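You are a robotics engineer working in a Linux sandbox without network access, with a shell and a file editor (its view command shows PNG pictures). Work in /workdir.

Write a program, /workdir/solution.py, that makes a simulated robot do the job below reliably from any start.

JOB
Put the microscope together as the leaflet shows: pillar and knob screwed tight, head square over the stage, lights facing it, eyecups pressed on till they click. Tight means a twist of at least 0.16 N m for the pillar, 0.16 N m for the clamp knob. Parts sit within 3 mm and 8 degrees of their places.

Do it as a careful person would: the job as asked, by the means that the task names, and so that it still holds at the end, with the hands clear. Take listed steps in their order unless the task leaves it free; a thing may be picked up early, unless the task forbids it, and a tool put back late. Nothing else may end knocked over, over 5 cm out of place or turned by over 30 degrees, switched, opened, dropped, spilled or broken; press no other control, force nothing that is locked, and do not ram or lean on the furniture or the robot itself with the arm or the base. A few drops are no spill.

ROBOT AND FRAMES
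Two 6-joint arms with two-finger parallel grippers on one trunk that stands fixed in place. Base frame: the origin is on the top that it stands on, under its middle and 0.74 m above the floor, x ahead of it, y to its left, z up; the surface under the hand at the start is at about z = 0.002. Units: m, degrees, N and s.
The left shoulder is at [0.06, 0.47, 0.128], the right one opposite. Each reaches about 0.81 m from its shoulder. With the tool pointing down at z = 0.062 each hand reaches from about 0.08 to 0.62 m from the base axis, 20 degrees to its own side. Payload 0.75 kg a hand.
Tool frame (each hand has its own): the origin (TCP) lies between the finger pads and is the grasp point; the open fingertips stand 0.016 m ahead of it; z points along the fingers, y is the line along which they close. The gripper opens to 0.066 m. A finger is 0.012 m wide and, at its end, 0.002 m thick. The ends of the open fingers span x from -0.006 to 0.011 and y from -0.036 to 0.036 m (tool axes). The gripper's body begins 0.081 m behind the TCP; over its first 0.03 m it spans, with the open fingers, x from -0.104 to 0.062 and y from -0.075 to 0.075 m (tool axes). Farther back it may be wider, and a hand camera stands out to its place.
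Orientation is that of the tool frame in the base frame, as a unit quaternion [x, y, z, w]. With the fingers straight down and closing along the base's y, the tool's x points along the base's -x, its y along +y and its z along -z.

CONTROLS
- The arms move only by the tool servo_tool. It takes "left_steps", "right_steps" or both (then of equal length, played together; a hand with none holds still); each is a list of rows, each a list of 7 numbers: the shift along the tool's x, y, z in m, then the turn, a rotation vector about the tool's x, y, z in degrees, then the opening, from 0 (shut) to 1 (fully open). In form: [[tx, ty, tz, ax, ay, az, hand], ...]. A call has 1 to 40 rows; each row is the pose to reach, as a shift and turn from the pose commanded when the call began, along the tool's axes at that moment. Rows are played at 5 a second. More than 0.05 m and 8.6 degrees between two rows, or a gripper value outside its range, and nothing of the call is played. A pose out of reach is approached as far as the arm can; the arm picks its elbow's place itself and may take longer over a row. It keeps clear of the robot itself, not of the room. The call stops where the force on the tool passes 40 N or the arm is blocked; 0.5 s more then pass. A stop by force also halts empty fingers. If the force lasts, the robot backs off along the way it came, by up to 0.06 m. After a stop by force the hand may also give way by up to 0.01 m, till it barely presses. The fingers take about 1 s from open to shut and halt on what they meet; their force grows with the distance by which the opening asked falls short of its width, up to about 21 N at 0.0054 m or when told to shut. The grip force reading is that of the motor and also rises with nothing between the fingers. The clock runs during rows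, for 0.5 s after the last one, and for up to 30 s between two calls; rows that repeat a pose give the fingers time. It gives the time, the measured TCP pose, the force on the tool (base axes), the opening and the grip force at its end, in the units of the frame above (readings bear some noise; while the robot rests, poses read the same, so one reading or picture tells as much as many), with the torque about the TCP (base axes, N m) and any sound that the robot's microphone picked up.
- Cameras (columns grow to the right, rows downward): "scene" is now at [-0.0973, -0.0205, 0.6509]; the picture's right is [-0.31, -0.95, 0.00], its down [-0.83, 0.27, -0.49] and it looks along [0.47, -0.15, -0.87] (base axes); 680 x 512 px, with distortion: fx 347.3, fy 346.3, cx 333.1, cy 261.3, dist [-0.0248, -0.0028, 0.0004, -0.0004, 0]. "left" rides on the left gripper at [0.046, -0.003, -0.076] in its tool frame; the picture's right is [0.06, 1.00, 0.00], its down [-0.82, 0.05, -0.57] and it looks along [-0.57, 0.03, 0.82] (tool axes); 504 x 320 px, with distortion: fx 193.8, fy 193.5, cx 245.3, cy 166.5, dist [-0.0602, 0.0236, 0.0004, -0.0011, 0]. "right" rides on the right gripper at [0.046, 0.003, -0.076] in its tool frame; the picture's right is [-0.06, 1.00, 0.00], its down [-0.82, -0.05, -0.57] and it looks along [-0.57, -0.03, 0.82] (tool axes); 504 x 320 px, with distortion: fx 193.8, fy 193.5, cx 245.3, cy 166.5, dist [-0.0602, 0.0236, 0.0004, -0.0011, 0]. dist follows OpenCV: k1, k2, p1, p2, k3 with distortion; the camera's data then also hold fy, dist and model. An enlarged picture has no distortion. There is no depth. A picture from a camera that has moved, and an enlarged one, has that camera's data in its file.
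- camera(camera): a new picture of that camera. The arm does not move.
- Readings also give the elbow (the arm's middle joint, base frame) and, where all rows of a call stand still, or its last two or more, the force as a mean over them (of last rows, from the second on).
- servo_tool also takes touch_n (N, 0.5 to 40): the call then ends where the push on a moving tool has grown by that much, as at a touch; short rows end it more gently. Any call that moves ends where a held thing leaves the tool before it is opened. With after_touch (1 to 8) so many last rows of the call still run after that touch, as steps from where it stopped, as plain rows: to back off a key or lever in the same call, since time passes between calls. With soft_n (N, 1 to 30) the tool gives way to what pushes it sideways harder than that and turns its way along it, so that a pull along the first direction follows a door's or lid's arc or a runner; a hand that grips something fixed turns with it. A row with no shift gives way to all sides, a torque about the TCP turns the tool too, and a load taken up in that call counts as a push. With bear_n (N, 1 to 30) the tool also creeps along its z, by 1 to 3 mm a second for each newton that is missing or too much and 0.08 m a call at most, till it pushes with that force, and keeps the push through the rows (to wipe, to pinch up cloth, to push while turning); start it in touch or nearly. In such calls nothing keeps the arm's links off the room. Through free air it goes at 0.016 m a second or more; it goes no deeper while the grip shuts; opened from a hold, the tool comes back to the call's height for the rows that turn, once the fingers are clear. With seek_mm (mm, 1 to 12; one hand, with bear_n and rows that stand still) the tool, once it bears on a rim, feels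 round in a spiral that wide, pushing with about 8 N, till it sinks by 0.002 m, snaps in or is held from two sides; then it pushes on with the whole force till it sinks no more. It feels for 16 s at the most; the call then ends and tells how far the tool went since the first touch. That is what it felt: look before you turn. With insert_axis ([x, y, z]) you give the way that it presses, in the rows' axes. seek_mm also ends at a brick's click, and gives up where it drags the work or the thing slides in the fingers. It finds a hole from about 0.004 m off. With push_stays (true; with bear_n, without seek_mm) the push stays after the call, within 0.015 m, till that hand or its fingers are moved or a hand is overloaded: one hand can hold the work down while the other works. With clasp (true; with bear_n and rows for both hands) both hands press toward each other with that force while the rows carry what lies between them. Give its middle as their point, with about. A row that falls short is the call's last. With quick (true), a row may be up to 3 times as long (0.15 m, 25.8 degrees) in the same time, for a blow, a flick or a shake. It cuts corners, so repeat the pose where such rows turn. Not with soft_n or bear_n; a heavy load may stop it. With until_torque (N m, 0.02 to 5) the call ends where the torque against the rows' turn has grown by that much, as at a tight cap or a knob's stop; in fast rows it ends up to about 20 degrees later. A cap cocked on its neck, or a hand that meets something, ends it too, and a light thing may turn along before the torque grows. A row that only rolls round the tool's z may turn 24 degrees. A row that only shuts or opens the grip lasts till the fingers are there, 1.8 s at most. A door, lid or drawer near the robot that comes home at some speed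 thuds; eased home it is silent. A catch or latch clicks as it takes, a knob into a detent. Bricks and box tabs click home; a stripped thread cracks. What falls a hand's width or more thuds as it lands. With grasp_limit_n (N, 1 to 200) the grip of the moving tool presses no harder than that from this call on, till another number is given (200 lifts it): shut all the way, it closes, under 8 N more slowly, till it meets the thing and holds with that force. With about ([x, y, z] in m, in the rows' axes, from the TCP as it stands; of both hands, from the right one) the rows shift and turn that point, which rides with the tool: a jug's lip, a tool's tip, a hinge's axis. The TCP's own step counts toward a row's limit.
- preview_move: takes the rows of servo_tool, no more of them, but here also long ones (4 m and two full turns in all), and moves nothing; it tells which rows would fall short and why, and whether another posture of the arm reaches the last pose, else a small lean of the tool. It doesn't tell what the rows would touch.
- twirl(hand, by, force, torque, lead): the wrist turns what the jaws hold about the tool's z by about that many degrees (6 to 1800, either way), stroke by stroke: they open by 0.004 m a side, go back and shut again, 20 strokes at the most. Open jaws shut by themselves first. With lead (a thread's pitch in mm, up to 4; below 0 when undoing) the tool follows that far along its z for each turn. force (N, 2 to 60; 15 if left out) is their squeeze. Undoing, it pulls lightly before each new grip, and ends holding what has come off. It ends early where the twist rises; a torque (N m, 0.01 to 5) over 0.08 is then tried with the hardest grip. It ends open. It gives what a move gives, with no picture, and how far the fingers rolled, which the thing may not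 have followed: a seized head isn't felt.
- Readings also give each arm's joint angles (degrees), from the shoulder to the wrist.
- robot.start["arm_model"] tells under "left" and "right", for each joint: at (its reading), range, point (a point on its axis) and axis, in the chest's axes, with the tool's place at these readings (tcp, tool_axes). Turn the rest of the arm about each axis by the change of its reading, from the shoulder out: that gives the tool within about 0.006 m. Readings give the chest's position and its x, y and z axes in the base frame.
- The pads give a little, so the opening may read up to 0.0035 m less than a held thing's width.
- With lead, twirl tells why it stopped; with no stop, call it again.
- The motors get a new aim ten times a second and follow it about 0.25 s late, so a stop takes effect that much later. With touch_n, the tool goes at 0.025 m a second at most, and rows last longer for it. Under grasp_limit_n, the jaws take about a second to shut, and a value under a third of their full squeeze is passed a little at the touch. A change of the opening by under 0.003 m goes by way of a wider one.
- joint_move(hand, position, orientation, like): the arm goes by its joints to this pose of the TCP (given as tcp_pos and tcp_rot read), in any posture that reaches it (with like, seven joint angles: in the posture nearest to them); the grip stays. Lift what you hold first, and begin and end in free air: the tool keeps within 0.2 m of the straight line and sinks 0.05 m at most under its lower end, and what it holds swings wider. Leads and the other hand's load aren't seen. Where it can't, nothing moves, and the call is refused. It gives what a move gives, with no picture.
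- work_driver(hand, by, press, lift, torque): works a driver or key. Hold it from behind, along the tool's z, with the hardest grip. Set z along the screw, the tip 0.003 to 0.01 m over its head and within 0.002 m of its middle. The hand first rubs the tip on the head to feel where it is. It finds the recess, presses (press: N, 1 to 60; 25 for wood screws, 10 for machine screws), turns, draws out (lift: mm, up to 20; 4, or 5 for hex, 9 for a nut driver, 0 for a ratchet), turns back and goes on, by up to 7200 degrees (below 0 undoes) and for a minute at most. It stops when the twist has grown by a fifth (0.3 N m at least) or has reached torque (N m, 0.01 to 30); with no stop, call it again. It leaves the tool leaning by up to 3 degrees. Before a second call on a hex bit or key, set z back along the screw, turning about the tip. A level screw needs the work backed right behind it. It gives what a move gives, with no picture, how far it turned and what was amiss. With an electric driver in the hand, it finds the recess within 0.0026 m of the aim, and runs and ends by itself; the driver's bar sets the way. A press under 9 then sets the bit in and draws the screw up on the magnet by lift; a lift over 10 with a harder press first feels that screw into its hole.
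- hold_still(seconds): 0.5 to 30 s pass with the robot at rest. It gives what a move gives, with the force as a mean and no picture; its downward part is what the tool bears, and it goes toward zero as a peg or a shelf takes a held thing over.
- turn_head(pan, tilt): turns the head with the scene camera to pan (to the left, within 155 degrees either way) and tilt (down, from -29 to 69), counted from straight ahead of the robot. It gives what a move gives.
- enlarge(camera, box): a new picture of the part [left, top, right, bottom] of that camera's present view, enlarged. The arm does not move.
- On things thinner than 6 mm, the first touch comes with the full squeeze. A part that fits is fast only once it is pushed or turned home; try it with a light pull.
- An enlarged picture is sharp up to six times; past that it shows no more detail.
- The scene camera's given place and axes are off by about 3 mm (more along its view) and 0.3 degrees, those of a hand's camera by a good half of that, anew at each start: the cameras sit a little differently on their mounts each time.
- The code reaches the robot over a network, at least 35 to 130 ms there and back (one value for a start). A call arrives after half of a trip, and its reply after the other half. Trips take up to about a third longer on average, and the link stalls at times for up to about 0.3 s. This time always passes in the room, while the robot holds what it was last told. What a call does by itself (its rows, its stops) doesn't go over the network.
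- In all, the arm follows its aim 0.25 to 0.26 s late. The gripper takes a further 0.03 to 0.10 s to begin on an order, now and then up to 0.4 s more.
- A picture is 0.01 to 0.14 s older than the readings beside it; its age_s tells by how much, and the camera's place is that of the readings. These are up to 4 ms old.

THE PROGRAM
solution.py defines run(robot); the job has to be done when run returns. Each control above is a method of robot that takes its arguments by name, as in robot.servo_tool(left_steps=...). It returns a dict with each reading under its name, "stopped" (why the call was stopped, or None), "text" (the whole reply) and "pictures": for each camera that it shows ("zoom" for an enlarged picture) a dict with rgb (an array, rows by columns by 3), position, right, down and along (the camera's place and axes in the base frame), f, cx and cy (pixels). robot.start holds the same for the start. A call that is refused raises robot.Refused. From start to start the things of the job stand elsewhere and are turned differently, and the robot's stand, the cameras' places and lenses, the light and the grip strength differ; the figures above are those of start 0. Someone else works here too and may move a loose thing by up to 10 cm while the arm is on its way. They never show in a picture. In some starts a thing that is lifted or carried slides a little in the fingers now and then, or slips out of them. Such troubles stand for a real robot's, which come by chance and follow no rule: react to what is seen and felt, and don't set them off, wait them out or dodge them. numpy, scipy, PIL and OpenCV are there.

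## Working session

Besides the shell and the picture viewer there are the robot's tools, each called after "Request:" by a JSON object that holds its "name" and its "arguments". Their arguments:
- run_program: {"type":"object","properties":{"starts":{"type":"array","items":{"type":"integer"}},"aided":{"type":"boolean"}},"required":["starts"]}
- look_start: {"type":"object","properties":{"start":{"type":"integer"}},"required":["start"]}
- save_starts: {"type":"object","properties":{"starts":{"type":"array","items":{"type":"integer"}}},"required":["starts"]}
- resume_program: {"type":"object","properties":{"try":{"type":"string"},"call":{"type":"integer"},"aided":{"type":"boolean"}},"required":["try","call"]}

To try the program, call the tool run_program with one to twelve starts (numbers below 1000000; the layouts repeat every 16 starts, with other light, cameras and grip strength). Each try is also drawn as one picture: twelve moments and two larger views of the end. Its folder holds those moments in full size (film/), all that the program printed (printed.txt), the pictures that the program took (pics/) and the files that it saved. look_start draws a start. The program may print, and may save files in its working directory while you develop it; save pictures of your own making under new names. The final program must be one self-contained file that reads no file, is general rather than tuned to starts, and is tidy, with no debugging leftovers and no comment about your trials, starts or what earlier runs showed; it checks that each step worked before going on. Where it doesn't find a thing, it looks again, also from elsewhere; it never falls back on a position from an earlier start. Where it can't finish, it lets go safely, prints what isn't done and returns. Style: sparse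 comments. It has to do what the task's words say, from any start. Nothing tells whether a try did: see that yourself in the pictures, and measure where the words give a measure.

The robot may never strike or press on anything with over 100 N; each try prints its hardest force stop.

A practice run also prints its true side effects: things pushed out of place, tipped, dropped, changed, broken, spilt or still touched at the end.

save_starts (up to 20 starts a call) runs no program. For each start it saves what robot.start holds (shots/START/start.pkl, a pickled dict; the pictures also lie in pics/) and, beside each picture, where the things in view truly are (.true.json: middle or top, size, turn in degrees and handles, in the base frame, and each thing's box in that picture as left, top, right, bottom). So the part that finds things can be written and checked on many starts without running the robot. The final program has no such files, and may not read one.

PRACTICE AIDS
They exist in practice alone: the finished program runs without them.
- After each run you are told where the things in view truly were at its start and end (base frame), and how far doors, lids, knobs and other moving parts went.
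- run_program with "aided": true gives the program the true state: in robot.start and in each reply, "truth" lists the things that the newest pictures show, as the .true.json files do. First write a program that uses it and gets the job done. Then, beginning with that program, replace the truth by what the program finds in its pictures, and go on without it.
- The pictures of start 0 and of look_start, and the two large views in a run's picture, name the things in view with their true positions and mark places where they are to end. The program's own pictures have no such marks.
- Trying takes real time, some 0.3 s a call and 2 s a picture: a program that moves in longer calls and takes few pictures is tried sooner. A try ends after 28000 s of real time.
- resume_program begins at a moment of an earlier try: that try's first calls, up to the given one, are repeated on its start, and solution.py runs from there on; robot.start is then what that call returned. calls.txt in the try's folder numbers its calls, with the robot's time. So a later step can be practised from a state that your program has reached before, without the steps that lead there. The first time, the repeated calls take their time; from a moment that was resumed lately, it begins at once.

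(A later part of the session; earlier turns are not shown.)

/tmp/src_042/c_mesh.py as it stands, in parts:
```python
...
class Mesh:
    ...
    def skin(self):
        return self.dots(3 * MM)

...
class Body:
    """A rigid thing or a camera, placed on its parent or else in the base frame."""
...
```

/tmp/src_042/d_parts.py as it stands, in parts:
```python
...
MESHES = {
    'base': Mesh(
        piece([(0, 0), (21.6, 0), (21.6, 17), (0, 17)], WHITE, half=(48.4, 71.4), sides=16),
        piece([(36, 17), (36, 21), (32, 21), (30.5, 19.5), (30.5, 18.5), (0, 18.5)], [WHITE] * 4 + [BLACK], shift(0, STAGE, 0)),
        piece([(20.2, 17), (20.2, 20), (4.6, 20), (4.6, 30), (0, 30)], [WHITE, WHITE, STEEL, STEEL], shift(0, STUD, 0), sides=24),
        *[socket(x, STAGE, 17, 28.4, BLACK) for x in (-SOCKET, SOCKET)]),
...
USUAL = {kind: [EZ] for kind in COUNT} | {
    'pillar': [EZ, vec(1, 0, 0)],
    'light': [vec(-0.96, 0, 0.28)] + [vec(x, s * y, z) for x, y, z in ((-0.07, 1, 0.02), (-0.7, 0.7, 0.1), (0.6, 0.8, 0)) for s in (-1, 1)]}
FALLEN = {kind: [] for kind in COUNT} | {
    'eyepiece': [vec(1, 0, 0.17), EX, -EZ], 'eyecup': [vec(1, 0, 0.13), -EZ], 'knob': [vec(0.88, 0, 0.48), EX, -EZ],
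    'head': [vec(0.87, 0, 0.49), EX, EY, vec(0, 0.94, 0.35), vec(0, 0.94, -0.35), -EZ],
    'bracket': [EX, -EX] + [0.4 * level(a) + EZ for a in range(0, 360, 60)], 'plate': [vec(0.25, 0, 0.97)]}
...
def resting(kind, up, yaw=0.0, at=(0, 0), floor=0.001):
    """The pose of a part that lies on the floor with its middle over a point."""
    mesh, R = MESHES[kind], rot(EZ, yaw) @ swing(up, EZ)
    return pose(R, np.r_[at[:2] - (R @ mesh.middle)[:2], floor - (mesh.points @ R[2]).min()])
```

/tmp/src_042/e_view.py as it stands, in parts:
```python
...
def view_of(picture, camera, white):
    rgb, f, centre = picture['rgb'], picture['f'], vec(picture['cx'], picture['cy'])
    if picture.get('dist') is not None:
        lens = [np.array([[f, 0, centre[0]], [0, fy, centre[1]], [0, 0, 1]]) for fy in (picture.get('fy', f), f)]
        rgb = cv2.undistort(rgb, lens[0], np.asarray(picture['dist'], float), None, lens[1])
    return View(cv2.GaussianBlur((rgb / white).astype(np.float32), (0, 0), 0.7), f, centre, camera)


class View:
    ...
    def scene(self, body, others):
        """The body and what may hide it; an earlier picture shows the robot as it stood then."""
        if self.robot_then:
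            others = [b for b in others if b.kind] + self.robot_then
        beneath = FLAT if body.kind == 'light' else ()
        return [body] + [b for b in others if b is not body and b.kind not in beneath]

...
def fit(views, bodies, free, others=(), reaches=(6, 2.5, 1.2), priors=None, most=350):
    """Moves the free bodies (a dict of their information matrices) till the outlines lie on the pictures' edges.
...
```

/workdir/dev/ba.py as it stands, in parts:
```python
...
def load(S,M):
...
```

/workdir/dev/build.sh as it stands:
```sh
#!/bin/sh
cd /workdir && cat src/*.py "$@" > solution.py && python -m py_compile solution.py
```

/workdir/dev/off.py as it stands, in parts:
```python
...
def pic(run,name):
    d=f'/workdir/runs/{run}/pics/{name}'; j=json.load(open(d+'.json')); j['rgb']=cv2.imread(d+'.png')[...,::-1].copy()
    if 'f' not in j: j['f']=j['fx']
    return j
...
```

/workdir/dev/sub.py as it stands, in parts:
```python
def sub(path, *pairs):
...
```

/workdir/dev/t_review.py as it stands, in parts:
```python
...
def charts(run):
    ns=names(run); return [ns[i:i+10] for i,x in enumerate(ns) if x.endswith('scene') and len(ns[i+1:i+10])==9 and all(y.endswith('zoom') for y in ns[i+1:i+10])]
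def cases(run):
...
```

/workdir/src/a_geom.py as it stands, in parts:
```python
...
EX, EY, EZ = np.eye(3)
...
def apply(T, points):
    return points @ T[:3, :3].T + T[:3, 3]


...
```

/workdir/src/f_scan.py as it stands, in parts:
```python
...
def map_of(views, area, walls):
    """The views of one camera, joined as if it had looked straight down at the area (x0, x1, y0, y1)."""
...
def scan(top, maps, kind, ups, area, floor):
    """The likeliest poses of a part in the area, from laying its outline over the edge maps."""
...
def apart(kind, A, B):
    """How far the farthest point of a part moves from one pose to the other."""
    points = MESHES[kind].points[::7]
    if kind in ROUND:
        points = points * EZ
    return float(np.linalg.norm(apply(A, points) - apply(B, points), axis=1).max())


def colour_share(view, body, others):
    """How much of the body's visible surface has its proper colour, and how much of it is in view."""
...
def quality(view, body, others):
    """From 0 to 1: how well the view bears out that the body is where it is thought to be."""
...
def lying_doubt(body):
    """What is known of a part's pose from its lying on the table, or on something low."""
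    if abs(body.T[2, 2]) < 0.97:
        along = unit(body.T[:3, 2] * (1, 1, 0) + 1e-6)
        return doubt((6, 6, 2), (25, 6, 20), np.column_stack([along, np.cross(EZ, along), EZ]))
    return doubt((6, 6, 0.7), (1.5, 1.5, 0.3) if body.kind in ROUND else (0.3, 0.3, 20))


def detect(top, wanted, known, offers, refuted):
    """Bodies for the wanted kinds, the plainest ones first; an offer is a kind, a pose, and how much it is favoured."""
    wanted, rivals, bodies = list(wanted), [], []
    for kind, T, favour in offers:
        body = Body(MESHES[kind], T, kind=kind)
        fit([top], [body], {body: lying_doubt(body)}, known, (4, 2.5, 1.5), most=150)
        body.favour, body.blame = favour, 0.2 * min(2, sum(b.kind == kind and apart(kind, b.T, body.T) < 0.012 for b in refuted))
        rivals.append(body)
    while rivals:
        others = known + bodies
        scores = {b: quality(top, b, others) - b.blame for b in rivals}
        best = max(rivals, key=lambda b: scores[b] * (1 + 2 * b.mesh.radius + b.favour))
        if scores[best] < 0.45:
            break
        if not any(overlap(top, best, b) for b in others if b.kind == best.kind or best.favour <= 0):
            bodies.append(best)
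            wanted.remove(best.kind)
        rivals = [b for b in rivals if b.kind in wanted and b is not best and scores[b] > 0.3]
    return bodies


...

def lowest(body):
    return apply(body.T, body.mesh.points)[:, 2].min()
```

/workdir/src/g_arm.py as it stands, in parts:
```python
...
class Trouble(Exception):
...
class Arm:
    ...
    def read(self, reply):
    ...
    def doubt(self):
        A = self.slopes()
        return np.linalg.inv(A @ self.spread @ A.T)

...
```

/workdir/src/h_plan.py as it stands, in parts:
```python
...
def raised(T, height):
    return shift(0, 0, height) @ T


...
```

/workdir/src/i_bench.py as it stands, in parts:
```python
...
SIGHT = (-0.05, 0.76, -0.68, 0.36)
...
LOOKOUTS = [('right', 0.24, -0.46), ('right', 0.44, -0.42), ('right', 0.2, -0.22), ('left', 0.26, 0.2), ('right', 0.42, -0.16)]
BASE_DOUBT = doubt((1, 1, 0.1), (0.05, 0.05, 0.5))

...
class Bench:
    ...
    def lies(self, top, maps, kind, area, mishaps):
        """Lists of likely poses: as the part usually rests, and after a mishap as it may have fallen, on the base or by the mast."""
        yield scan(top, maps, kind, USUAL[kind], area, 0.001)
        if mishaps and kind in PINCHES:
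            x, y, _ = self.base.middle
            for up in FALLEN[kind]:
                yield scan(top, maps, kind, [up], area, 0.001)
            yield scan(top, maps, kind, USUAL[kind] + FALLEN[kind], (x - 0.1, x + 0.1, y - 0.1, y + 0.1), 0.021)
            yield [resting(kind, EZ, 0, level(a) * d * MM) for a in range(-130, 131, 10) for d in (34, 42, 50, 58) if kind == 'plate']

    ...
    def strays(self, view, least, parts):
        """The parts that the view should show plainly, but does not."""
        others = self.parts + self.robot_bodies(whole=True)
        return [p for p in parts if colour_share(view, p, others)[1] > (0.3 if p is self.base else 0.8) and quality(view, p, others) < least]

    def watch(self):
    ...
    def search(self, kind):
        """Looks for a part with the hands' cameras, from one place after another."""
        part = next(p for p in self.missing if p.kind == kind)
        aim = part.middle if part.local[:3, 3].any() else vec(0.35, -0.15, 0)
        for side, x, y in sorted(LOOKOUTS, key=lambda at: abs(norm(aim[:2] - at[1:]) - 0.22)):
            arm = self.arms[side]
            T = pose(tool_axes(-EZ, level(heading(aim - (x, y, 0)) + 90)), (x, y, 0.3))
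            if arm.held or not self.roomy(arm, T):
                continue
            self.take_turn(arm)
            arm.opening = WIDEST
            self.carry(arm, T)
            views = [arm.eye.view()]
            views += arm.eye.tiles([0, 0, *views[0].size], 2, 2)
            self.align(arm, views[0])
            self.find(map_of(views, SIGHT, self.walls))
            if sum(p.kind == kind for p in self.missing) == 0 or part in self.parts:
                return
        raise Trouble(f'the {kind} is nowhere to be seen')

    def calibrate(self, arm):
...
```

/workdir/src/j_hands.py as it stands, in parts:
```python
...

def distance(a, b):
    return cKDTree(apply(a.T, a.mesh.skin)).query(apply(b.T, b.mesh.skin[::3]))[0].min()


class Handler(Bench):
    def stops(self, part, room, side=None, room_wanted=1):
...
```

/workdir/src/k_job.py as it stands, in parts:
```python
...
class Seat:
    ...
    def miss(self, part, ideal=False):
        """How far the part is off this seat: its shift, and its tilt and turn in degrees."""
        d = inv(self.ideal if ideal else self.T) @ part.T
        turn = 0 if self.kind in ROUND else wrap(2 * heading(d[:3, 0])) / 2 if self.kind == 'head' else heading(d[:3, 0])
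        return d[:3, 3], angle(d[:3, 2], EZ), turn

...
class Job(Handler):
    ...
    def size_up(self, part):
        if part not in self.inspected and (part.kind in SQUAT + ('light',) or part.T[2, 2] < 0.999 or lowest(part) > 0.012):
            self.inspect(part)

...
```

View /tmp/a.png

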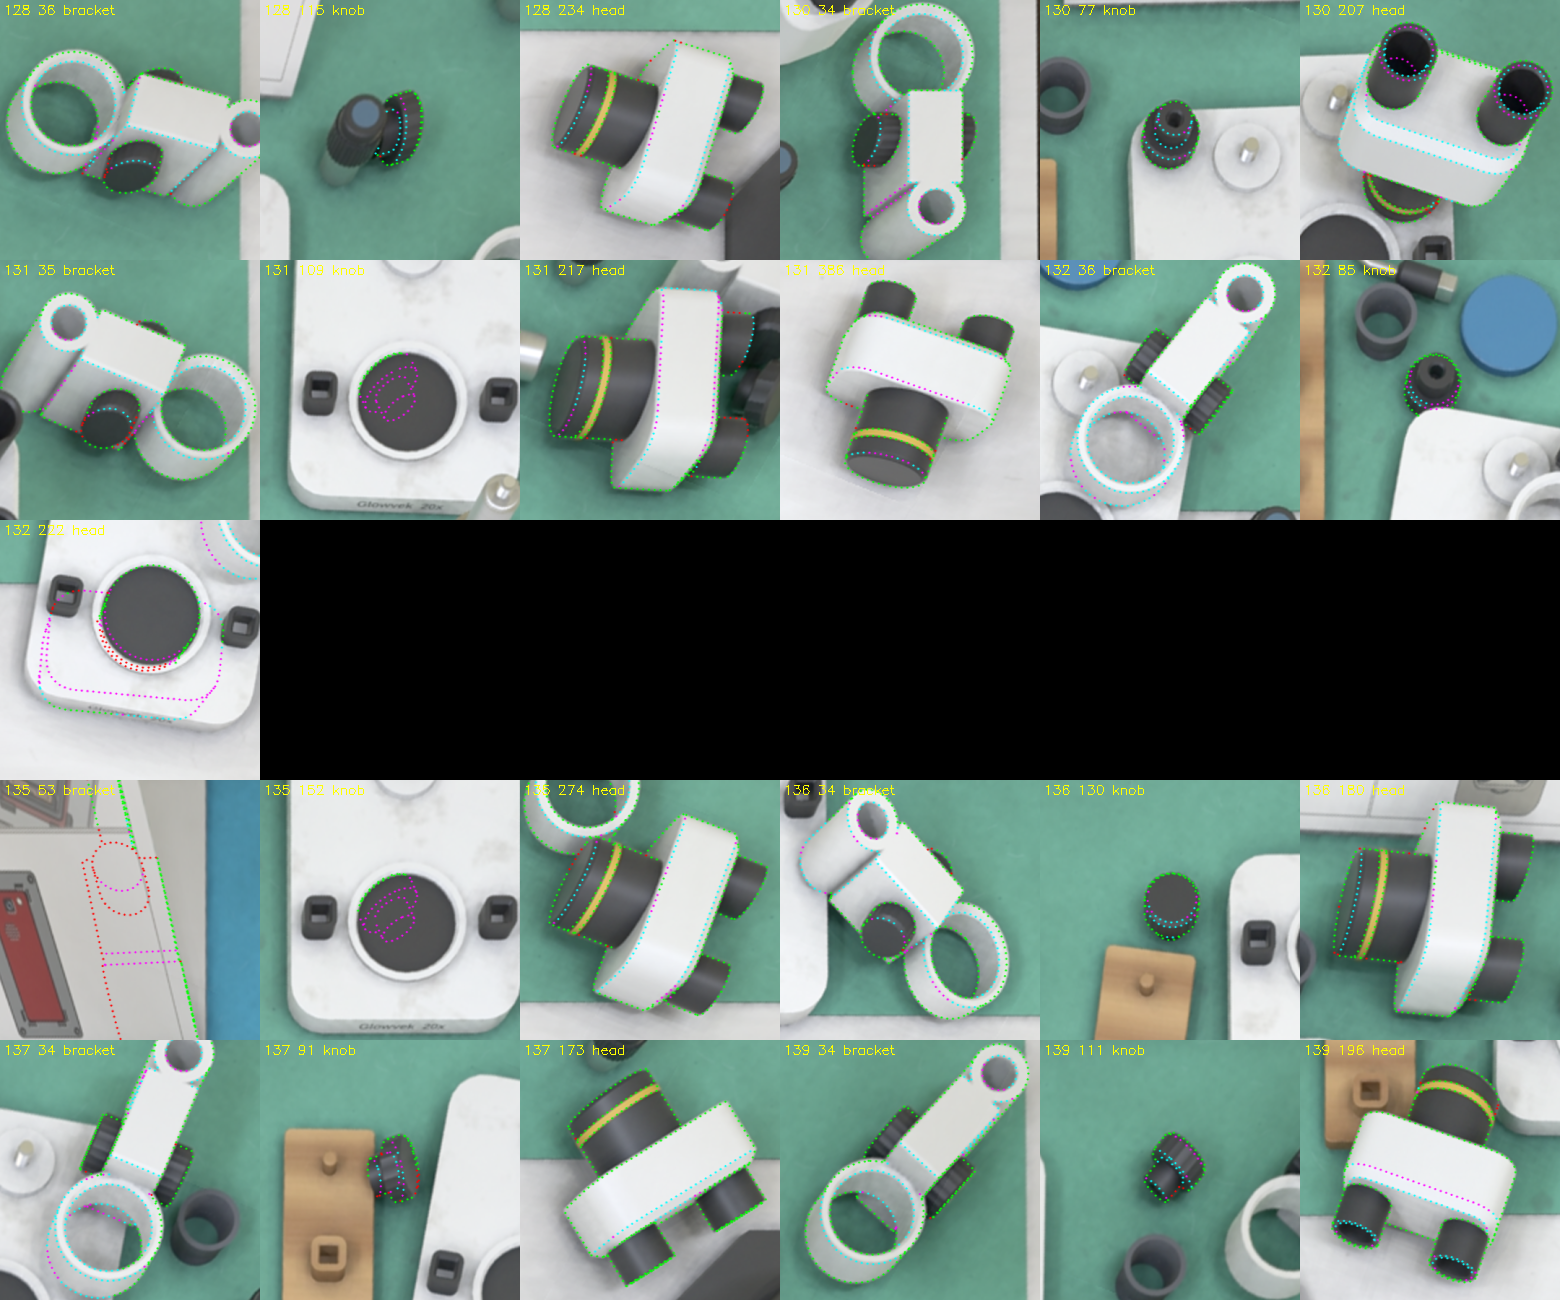

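```bash
cd /workdir; python - <<'EOF'
exec(open('/workdir/dev/sub.py').read())
sub('src/f_scan.py',"""        body.favour, body.blame = favour, 0.2 * min(2, sum(b.kind == kind and apart(kind, b.T, body.T) < 0.012 for b in refuted))
""","""        errors = [apart(kind, b.T, body.T) < 0.012 for b in refuted if b.kind == kind]
        body.favour, body.blame = favour, max(0.2 * min(sum(errors), 2), 0.06 * min(len(errors), 3))
""")
sub('src/i_bench.py',"""as it may have fallen, on the base or by the mast.""","""as it may have fallen, also onto things.""",
"""            x, y, _ = self.base.middle
""","",
"""            yield scan(top, maps, kind, USUAL[kind] + FALLEN[kind], (x - 0.1, x + 0.1, y - 0.1, y + 0.1), 0.021)
""","""            for (x, y, _), floor in ((p.middle, DECKS[p.kind]) for p in self.parts if p.kind in DECKS):
                yield scan(top, maps, kind, USUAL[kind] + FALLEN[kind], (x - 0.1, x + 0.1, y - 0.1, y + 0.1), floor)
""",
"BASE_DOUBT = doubt(","DECKS = {'base': 0.021, 'rack': 0.0125}\nBASE_DOUBT = doubt(",
"""        raise Trouble(f'the {kind} is nowhere to be seen')
""","""        self.refuted = [b for b in self.refuted if b.kind != kind]
        raise Trouble(f'the {kind} is nowhere to be seen')
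""",
"""        return [p for p in parts if colour_share(view, p, others)[1] > (0.3 if p is self.base else 0.8) and quality(view, p, others) < least]
""","""        shown = [p for p in parts if colour_share(view, p, others)[1] > (0.3 if p is self.base else 0.8)]
        return [p for p in shown if quality(view, p, others) < least]
""")
EOF
dev/build.sh; (K=knob,eyecup,light,plate python dev/t_review.py /tmp/r1.png 043_start135 043_start137 042_start128 042_start130 042_start131  > /tmp/r1.txt 2>&1 &  K=knob,eyecup,light,plate python dev/t_review.py /tmp/r2.png 042_start135 042_start136 042_start139 042_start143 > /tmp/r2.txt 2>&1; wait); cat /tmp/r1.txt /tmp/r2.txt | sed -E 's/ +/ /g; s/_start/ /' | cut -c1-170; python -c "
import cv2,numpy as np
i=np.vstack([cv2.imread(f'/tmp/r{i}.png') for i in (1,2)]); cv2.imwrite('/tmp/a.png',cv2.resize(i,None,fx=.75,fy=.75,interpolation=cv2.INTER_AREA))"
```

```text
043 135 152 knob 4s missing [] knob q0.83 [310. -44. 27.] up [0.89 0.03 0.45] low 12
043 137 91 knob 5s missing [] knob q0.72 [343. -88. 27.] up [ 0.88 -0.02 0.47] low 12
042 128 58 plate 16s missing [] light q0.92 [256. -84. 9.] up [ 0.13 0.99 -0.04] low -0 | plate q0.92 [186. -45. 5.] up [-0. 0.01 1. ] low 1
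042 128 180 light 13s missing [] light q0.93 [ 71. -51. 8.] up [-0.02 1. -0. ] low 1
042 128 538 knob 5s missing [] knob q0.91 [ 469. -359. 13.] up [-0. 0.01 1. ] low 1
042 128 890 eyecup 3s missing [] eyecup q0.80 [313. -42. 22.] up [-0.01 -0.06 1. ] low 12
042 130 40 plate 5s missing [] plate q0.94 [252. 67. 5.] up [0. 0. 1.] low 1
042 130 165 light 13s missing [] light q0.70 [ 218. -152. 26.] up [-0.97 -0.1 0.2 ] low 16
042 131 36 plate 5s missing [] plate q0.93 [185. 56. 5.] up [0. 0. 1.] low 1
042 131 149 light 54s missing [] pillar q0.90 [ 121. -242. 75.] up [-0. -0. 1.] low 1 | bracket q0.92 [ 172. -118. 23.] up [-0.97 -0.24 -0.01] low -9 | light q0.93 [ 279.
042 131 766 knob 25s missing [] eyepiece q0.95 [ 180. -300. 21.] up [-0. 0. 1.] low 1 | eyecup q0.95 [ 365. -189. 30.] up [-0. 0. 1.] low 21 | head q0.82 [ 456. -239. 45.
042 131 1376 eyecup 18s missing [] head q0.91 [ 317. -306. 52.] up [-0. 0. 1.] low 1 | eyecup q0.93 [ 382. -400. 10.] up [0. 0. 1.] low 1
042 135 49 plate 5s missing [] plate q0.92 [ 306. -193. 25.] up [0. 0. 1.] low 21
042 135 159 light 62s missing [] pillar q0.92 [ 118. -180. 75.] up [-0. 0. 1.] low 1 | bracket q0.94 [ 439. -398. 30.] up [-1. -0.04 -0. ] low 1 | light q0.95 [ 215. -314
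042 135 833 knob 39s missing [] head q0.90 [ 299. -349. 53.] up [-0. 0. 1.] low 1 | bracket q0.85 [ 383. -458. 23.] up [ 0. -0. 1.] low 1 | knob q0.91 [131. 75. 13.] up [
042 136 38 plate 5s missing [] plate q0.92 [347. -7. 12.] up [0.23 0.01 0.97] low 1
042 136 158 light 61s missing [] bracket q0.91 [ 258. -323. 23.] up [ 0. -0. 1.] low 1 | head q0.94 [ 428. -336. 27.] up [-0.01 1. 0. ] low -1 | light q0.94 [178. 36. 10.
042 136 681 knob 5s missing [] knob q0.93 [450. 16. 13.] up [0. 0.01 1. ] low 1
042 139 41 plate 6s missing [] plate q0.95 [213. -12. 5.] up [-0. 0.01 1. ] low 1
042 139 157 light 12s missing [] light q0.83 [ 258. -113. 9.] up [-0.14 -0.99 0.03] low 1
042 139 593 knob 4s missing [] knob q0.89 [424. -32. 27.] up [ 0.97 0.13 -0.2 ] low 9
042 139 889 eyecup 3s missing [] eyecup q0.93 [ 399. -140. 30.] up [-0. 0. 1.] low 21
042 143 39 plate 5s missing [] plate q0.96 [135. -95. 5.] up [ 0. -0. 1.] low 1
042 143 152 light 13s missing [] light q0.95 [ 390. -168. 9.] up [-0.13 0.99 0.04] low 1
042 143 543 knob 4s missing [] knob q0.93 [299. 11. 13.] up [0. 0.01 1. ] low 1
042 143 848 eyecup 3s missing [] eyecup q0.93 [170. 11. 10.] up [ 0. 0.01 -1. ] low 1
```

View /tmp/a.png

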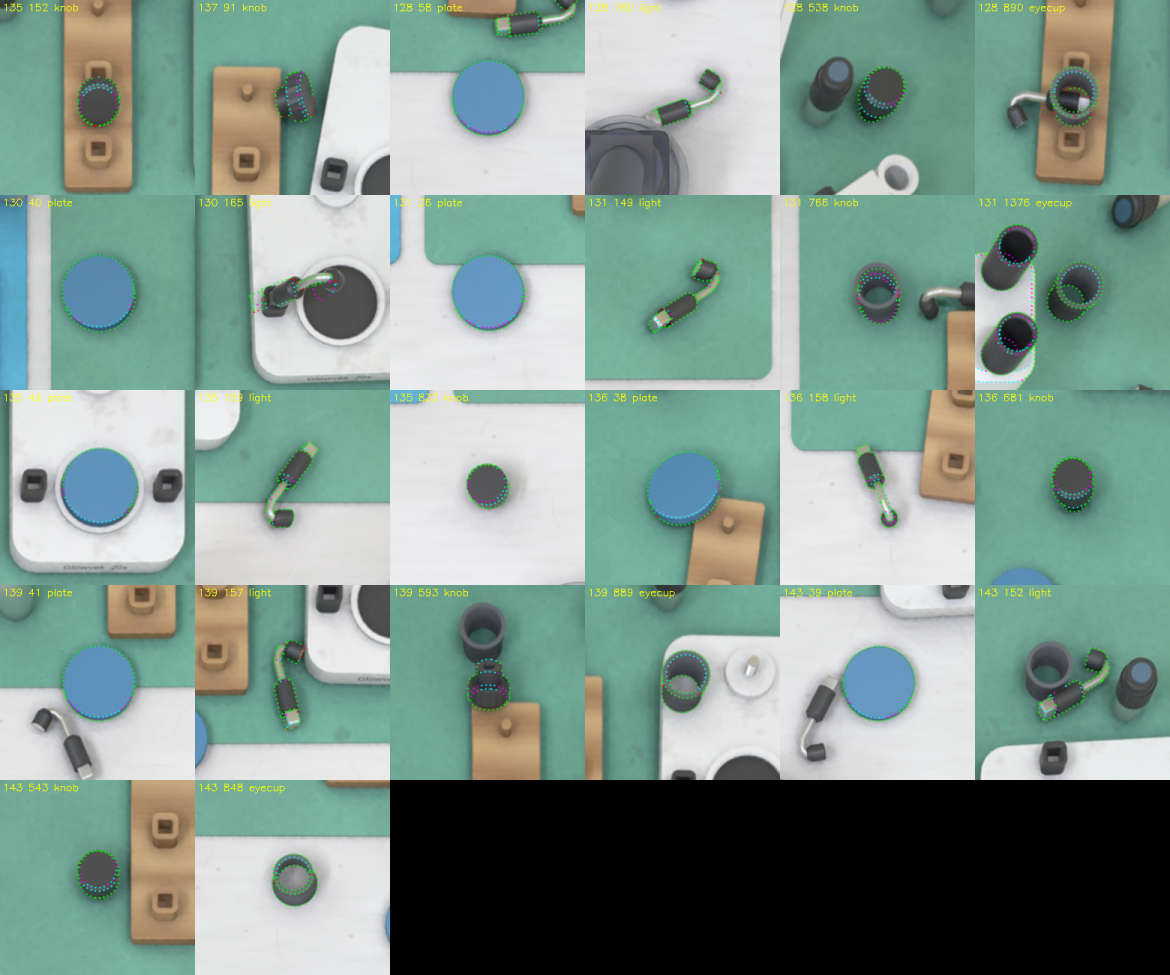

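```bash
cd /workdir; python - <<'EOF'
exec(open('/workdir/dev/sub.py').read())
d='''def distance(a, b):
    return cKDTree(apply(a.T, a.mesh.skin)).query(apply(b.T, b.mesh.skin[::3]))[0].min()


'''
sub('src/j_hands.py',d,'')
sub('src/f_scan.py','def lowest(body):',d+'def lowest(body):')
sub('src/i_bench.py',("            for (x, y, _), floor in","            yield [resting(kind, EZ"),
"""            for deck in (p for p in self.parts if p.kind in DECKS):
                x, y, _ = deck.middle
                poses = scan(top, maps, kind, USUAL[kind] + FALLEN[kind], (x - 0.1, x + 0.1, y - 0.1, y + 0.1), DECKS[deck.kind])
                yield [T for T in poses if distance(deck, Body(MESHES[kind], T)) < 0.008]
""")
sub('src/k_job.py',"lowest(part) > 0.012","lowest(part) > 0.008")
EOF
dev/build.sh; cat > /tmp/t6.py <<'EOF'
__name__='x'
exec(open('/workdir/dev/t_review.py').read())
run='042_start130'; C=charts(run); k=[c for c in cases(run) if c[0]=='light'][0]
b=load(f'{run}/recover_{k[1]}.pkl'); views=[view_of(pic(run,x),b.scene,b.scene.white) for x in C[k[2]]]
top=map_of(views,SIGHT,b.walls); others=[b.base]
for s in b.steps[1]:
  for h in 0,s.entry:
    for dd in None,doubt(3,10):
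        p=Body(MESHES['light'],raised(s.T,h),kind='light'); fit([top],[p],{p:lying_doubt(p) if dd is None else dd},others,(4,2.5,1.5),most=150)
        print(h,round(quality(top,p,others),2),(s.miss(p)[0]*1000).round(1),np.round(s.miss(p)[1:]))
EOF
python /tmp/t6.py; grep -E "truth light" runs/042_start130/log.txt | tail -2 | cut -c1-200;  K=knob,eyecup,bracket,head python dev/t_review.py /tmp/r1.png 043_start135 043_start130 | cut -c1-150
```

```text
0 0.09 [ 3.8  2.2 -0. ] [ 0. -5.]
0 0.09 [ 0.1 -0.8  0.3] [ 5. -5.]
0.009000000000000001 0.02 [ 2.5 -2.3  9. ] [0. 3.]
0.009000000000000001 0.03 [ 1.7 -2.2  9.4] [4. 3.]
0 0.05 [3.6 3.2 0. ] [ 0. -2.]
0 0.06 [ 0.9 -0.1  0.1] [ 6. -0.]
0.009000000000000001 0.08 [ 3.4 -1.1  9. ] [ 0. -4.]
0.009000000000000001 0.09 [ 1.8 -0.8  9. ] [ 4. -1.]
[138 162s]       truth light est-true [-2.   0.9 -1.6] true [0.16, 0.039, 0.02] yaw 2.0 (est 4.3) tilt 73 (est 71.9) [-0.006, 0.047]
[148 171s]       truth light est-true [-1.4  0.4 -2.3] true [0.161, 0.041, 0.009] yaw -2.0 (est -0.9) tilt 72 (est 71.1) [-0.017, 0.036]
043_start135 53 bracket 22s missing [] bracket q0.55 [594. 243.  34.] up [-0.99 -0.02  0.15] low 3
043_start135 152 knob 5s missing [] knob q0.83 [310. -44.  27.] up [0.89 0.03 0.45] low 12
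043_start135 274 head 43s missing [] bracket q0.90 [ 363. -338.   23.] up [ 0. -0.  1.] low 1 | head q0.91 [ 250. -368.   26.] up [ 0.02  1.   -0.02] 
043_start130 34 bracket 23s missing [] bracket q0.92 [ 250. -452.   23.] up [-0. -0.  1.] low 1
043_start130 77 knob 4s missing [] knob q0.93 [ 319. -139.   33.] up [-0. -0. -1.] low 21
043_start130 207 head 17s missing [] head q0.93 [ 263. -229.   72.] up [-0. -0.  1.] low 21
```

```bash
cd /workdir; dev/build.sh; rm -rf /tmp/src_044; cp -r src /tmp/src_044; cp solution.py dev/solution_044.py; grep -c "development only" solution.py; python -m pyflakes solution.py 2>&1 | head
```

```text
0
python3.13: No module named pyflakes
```

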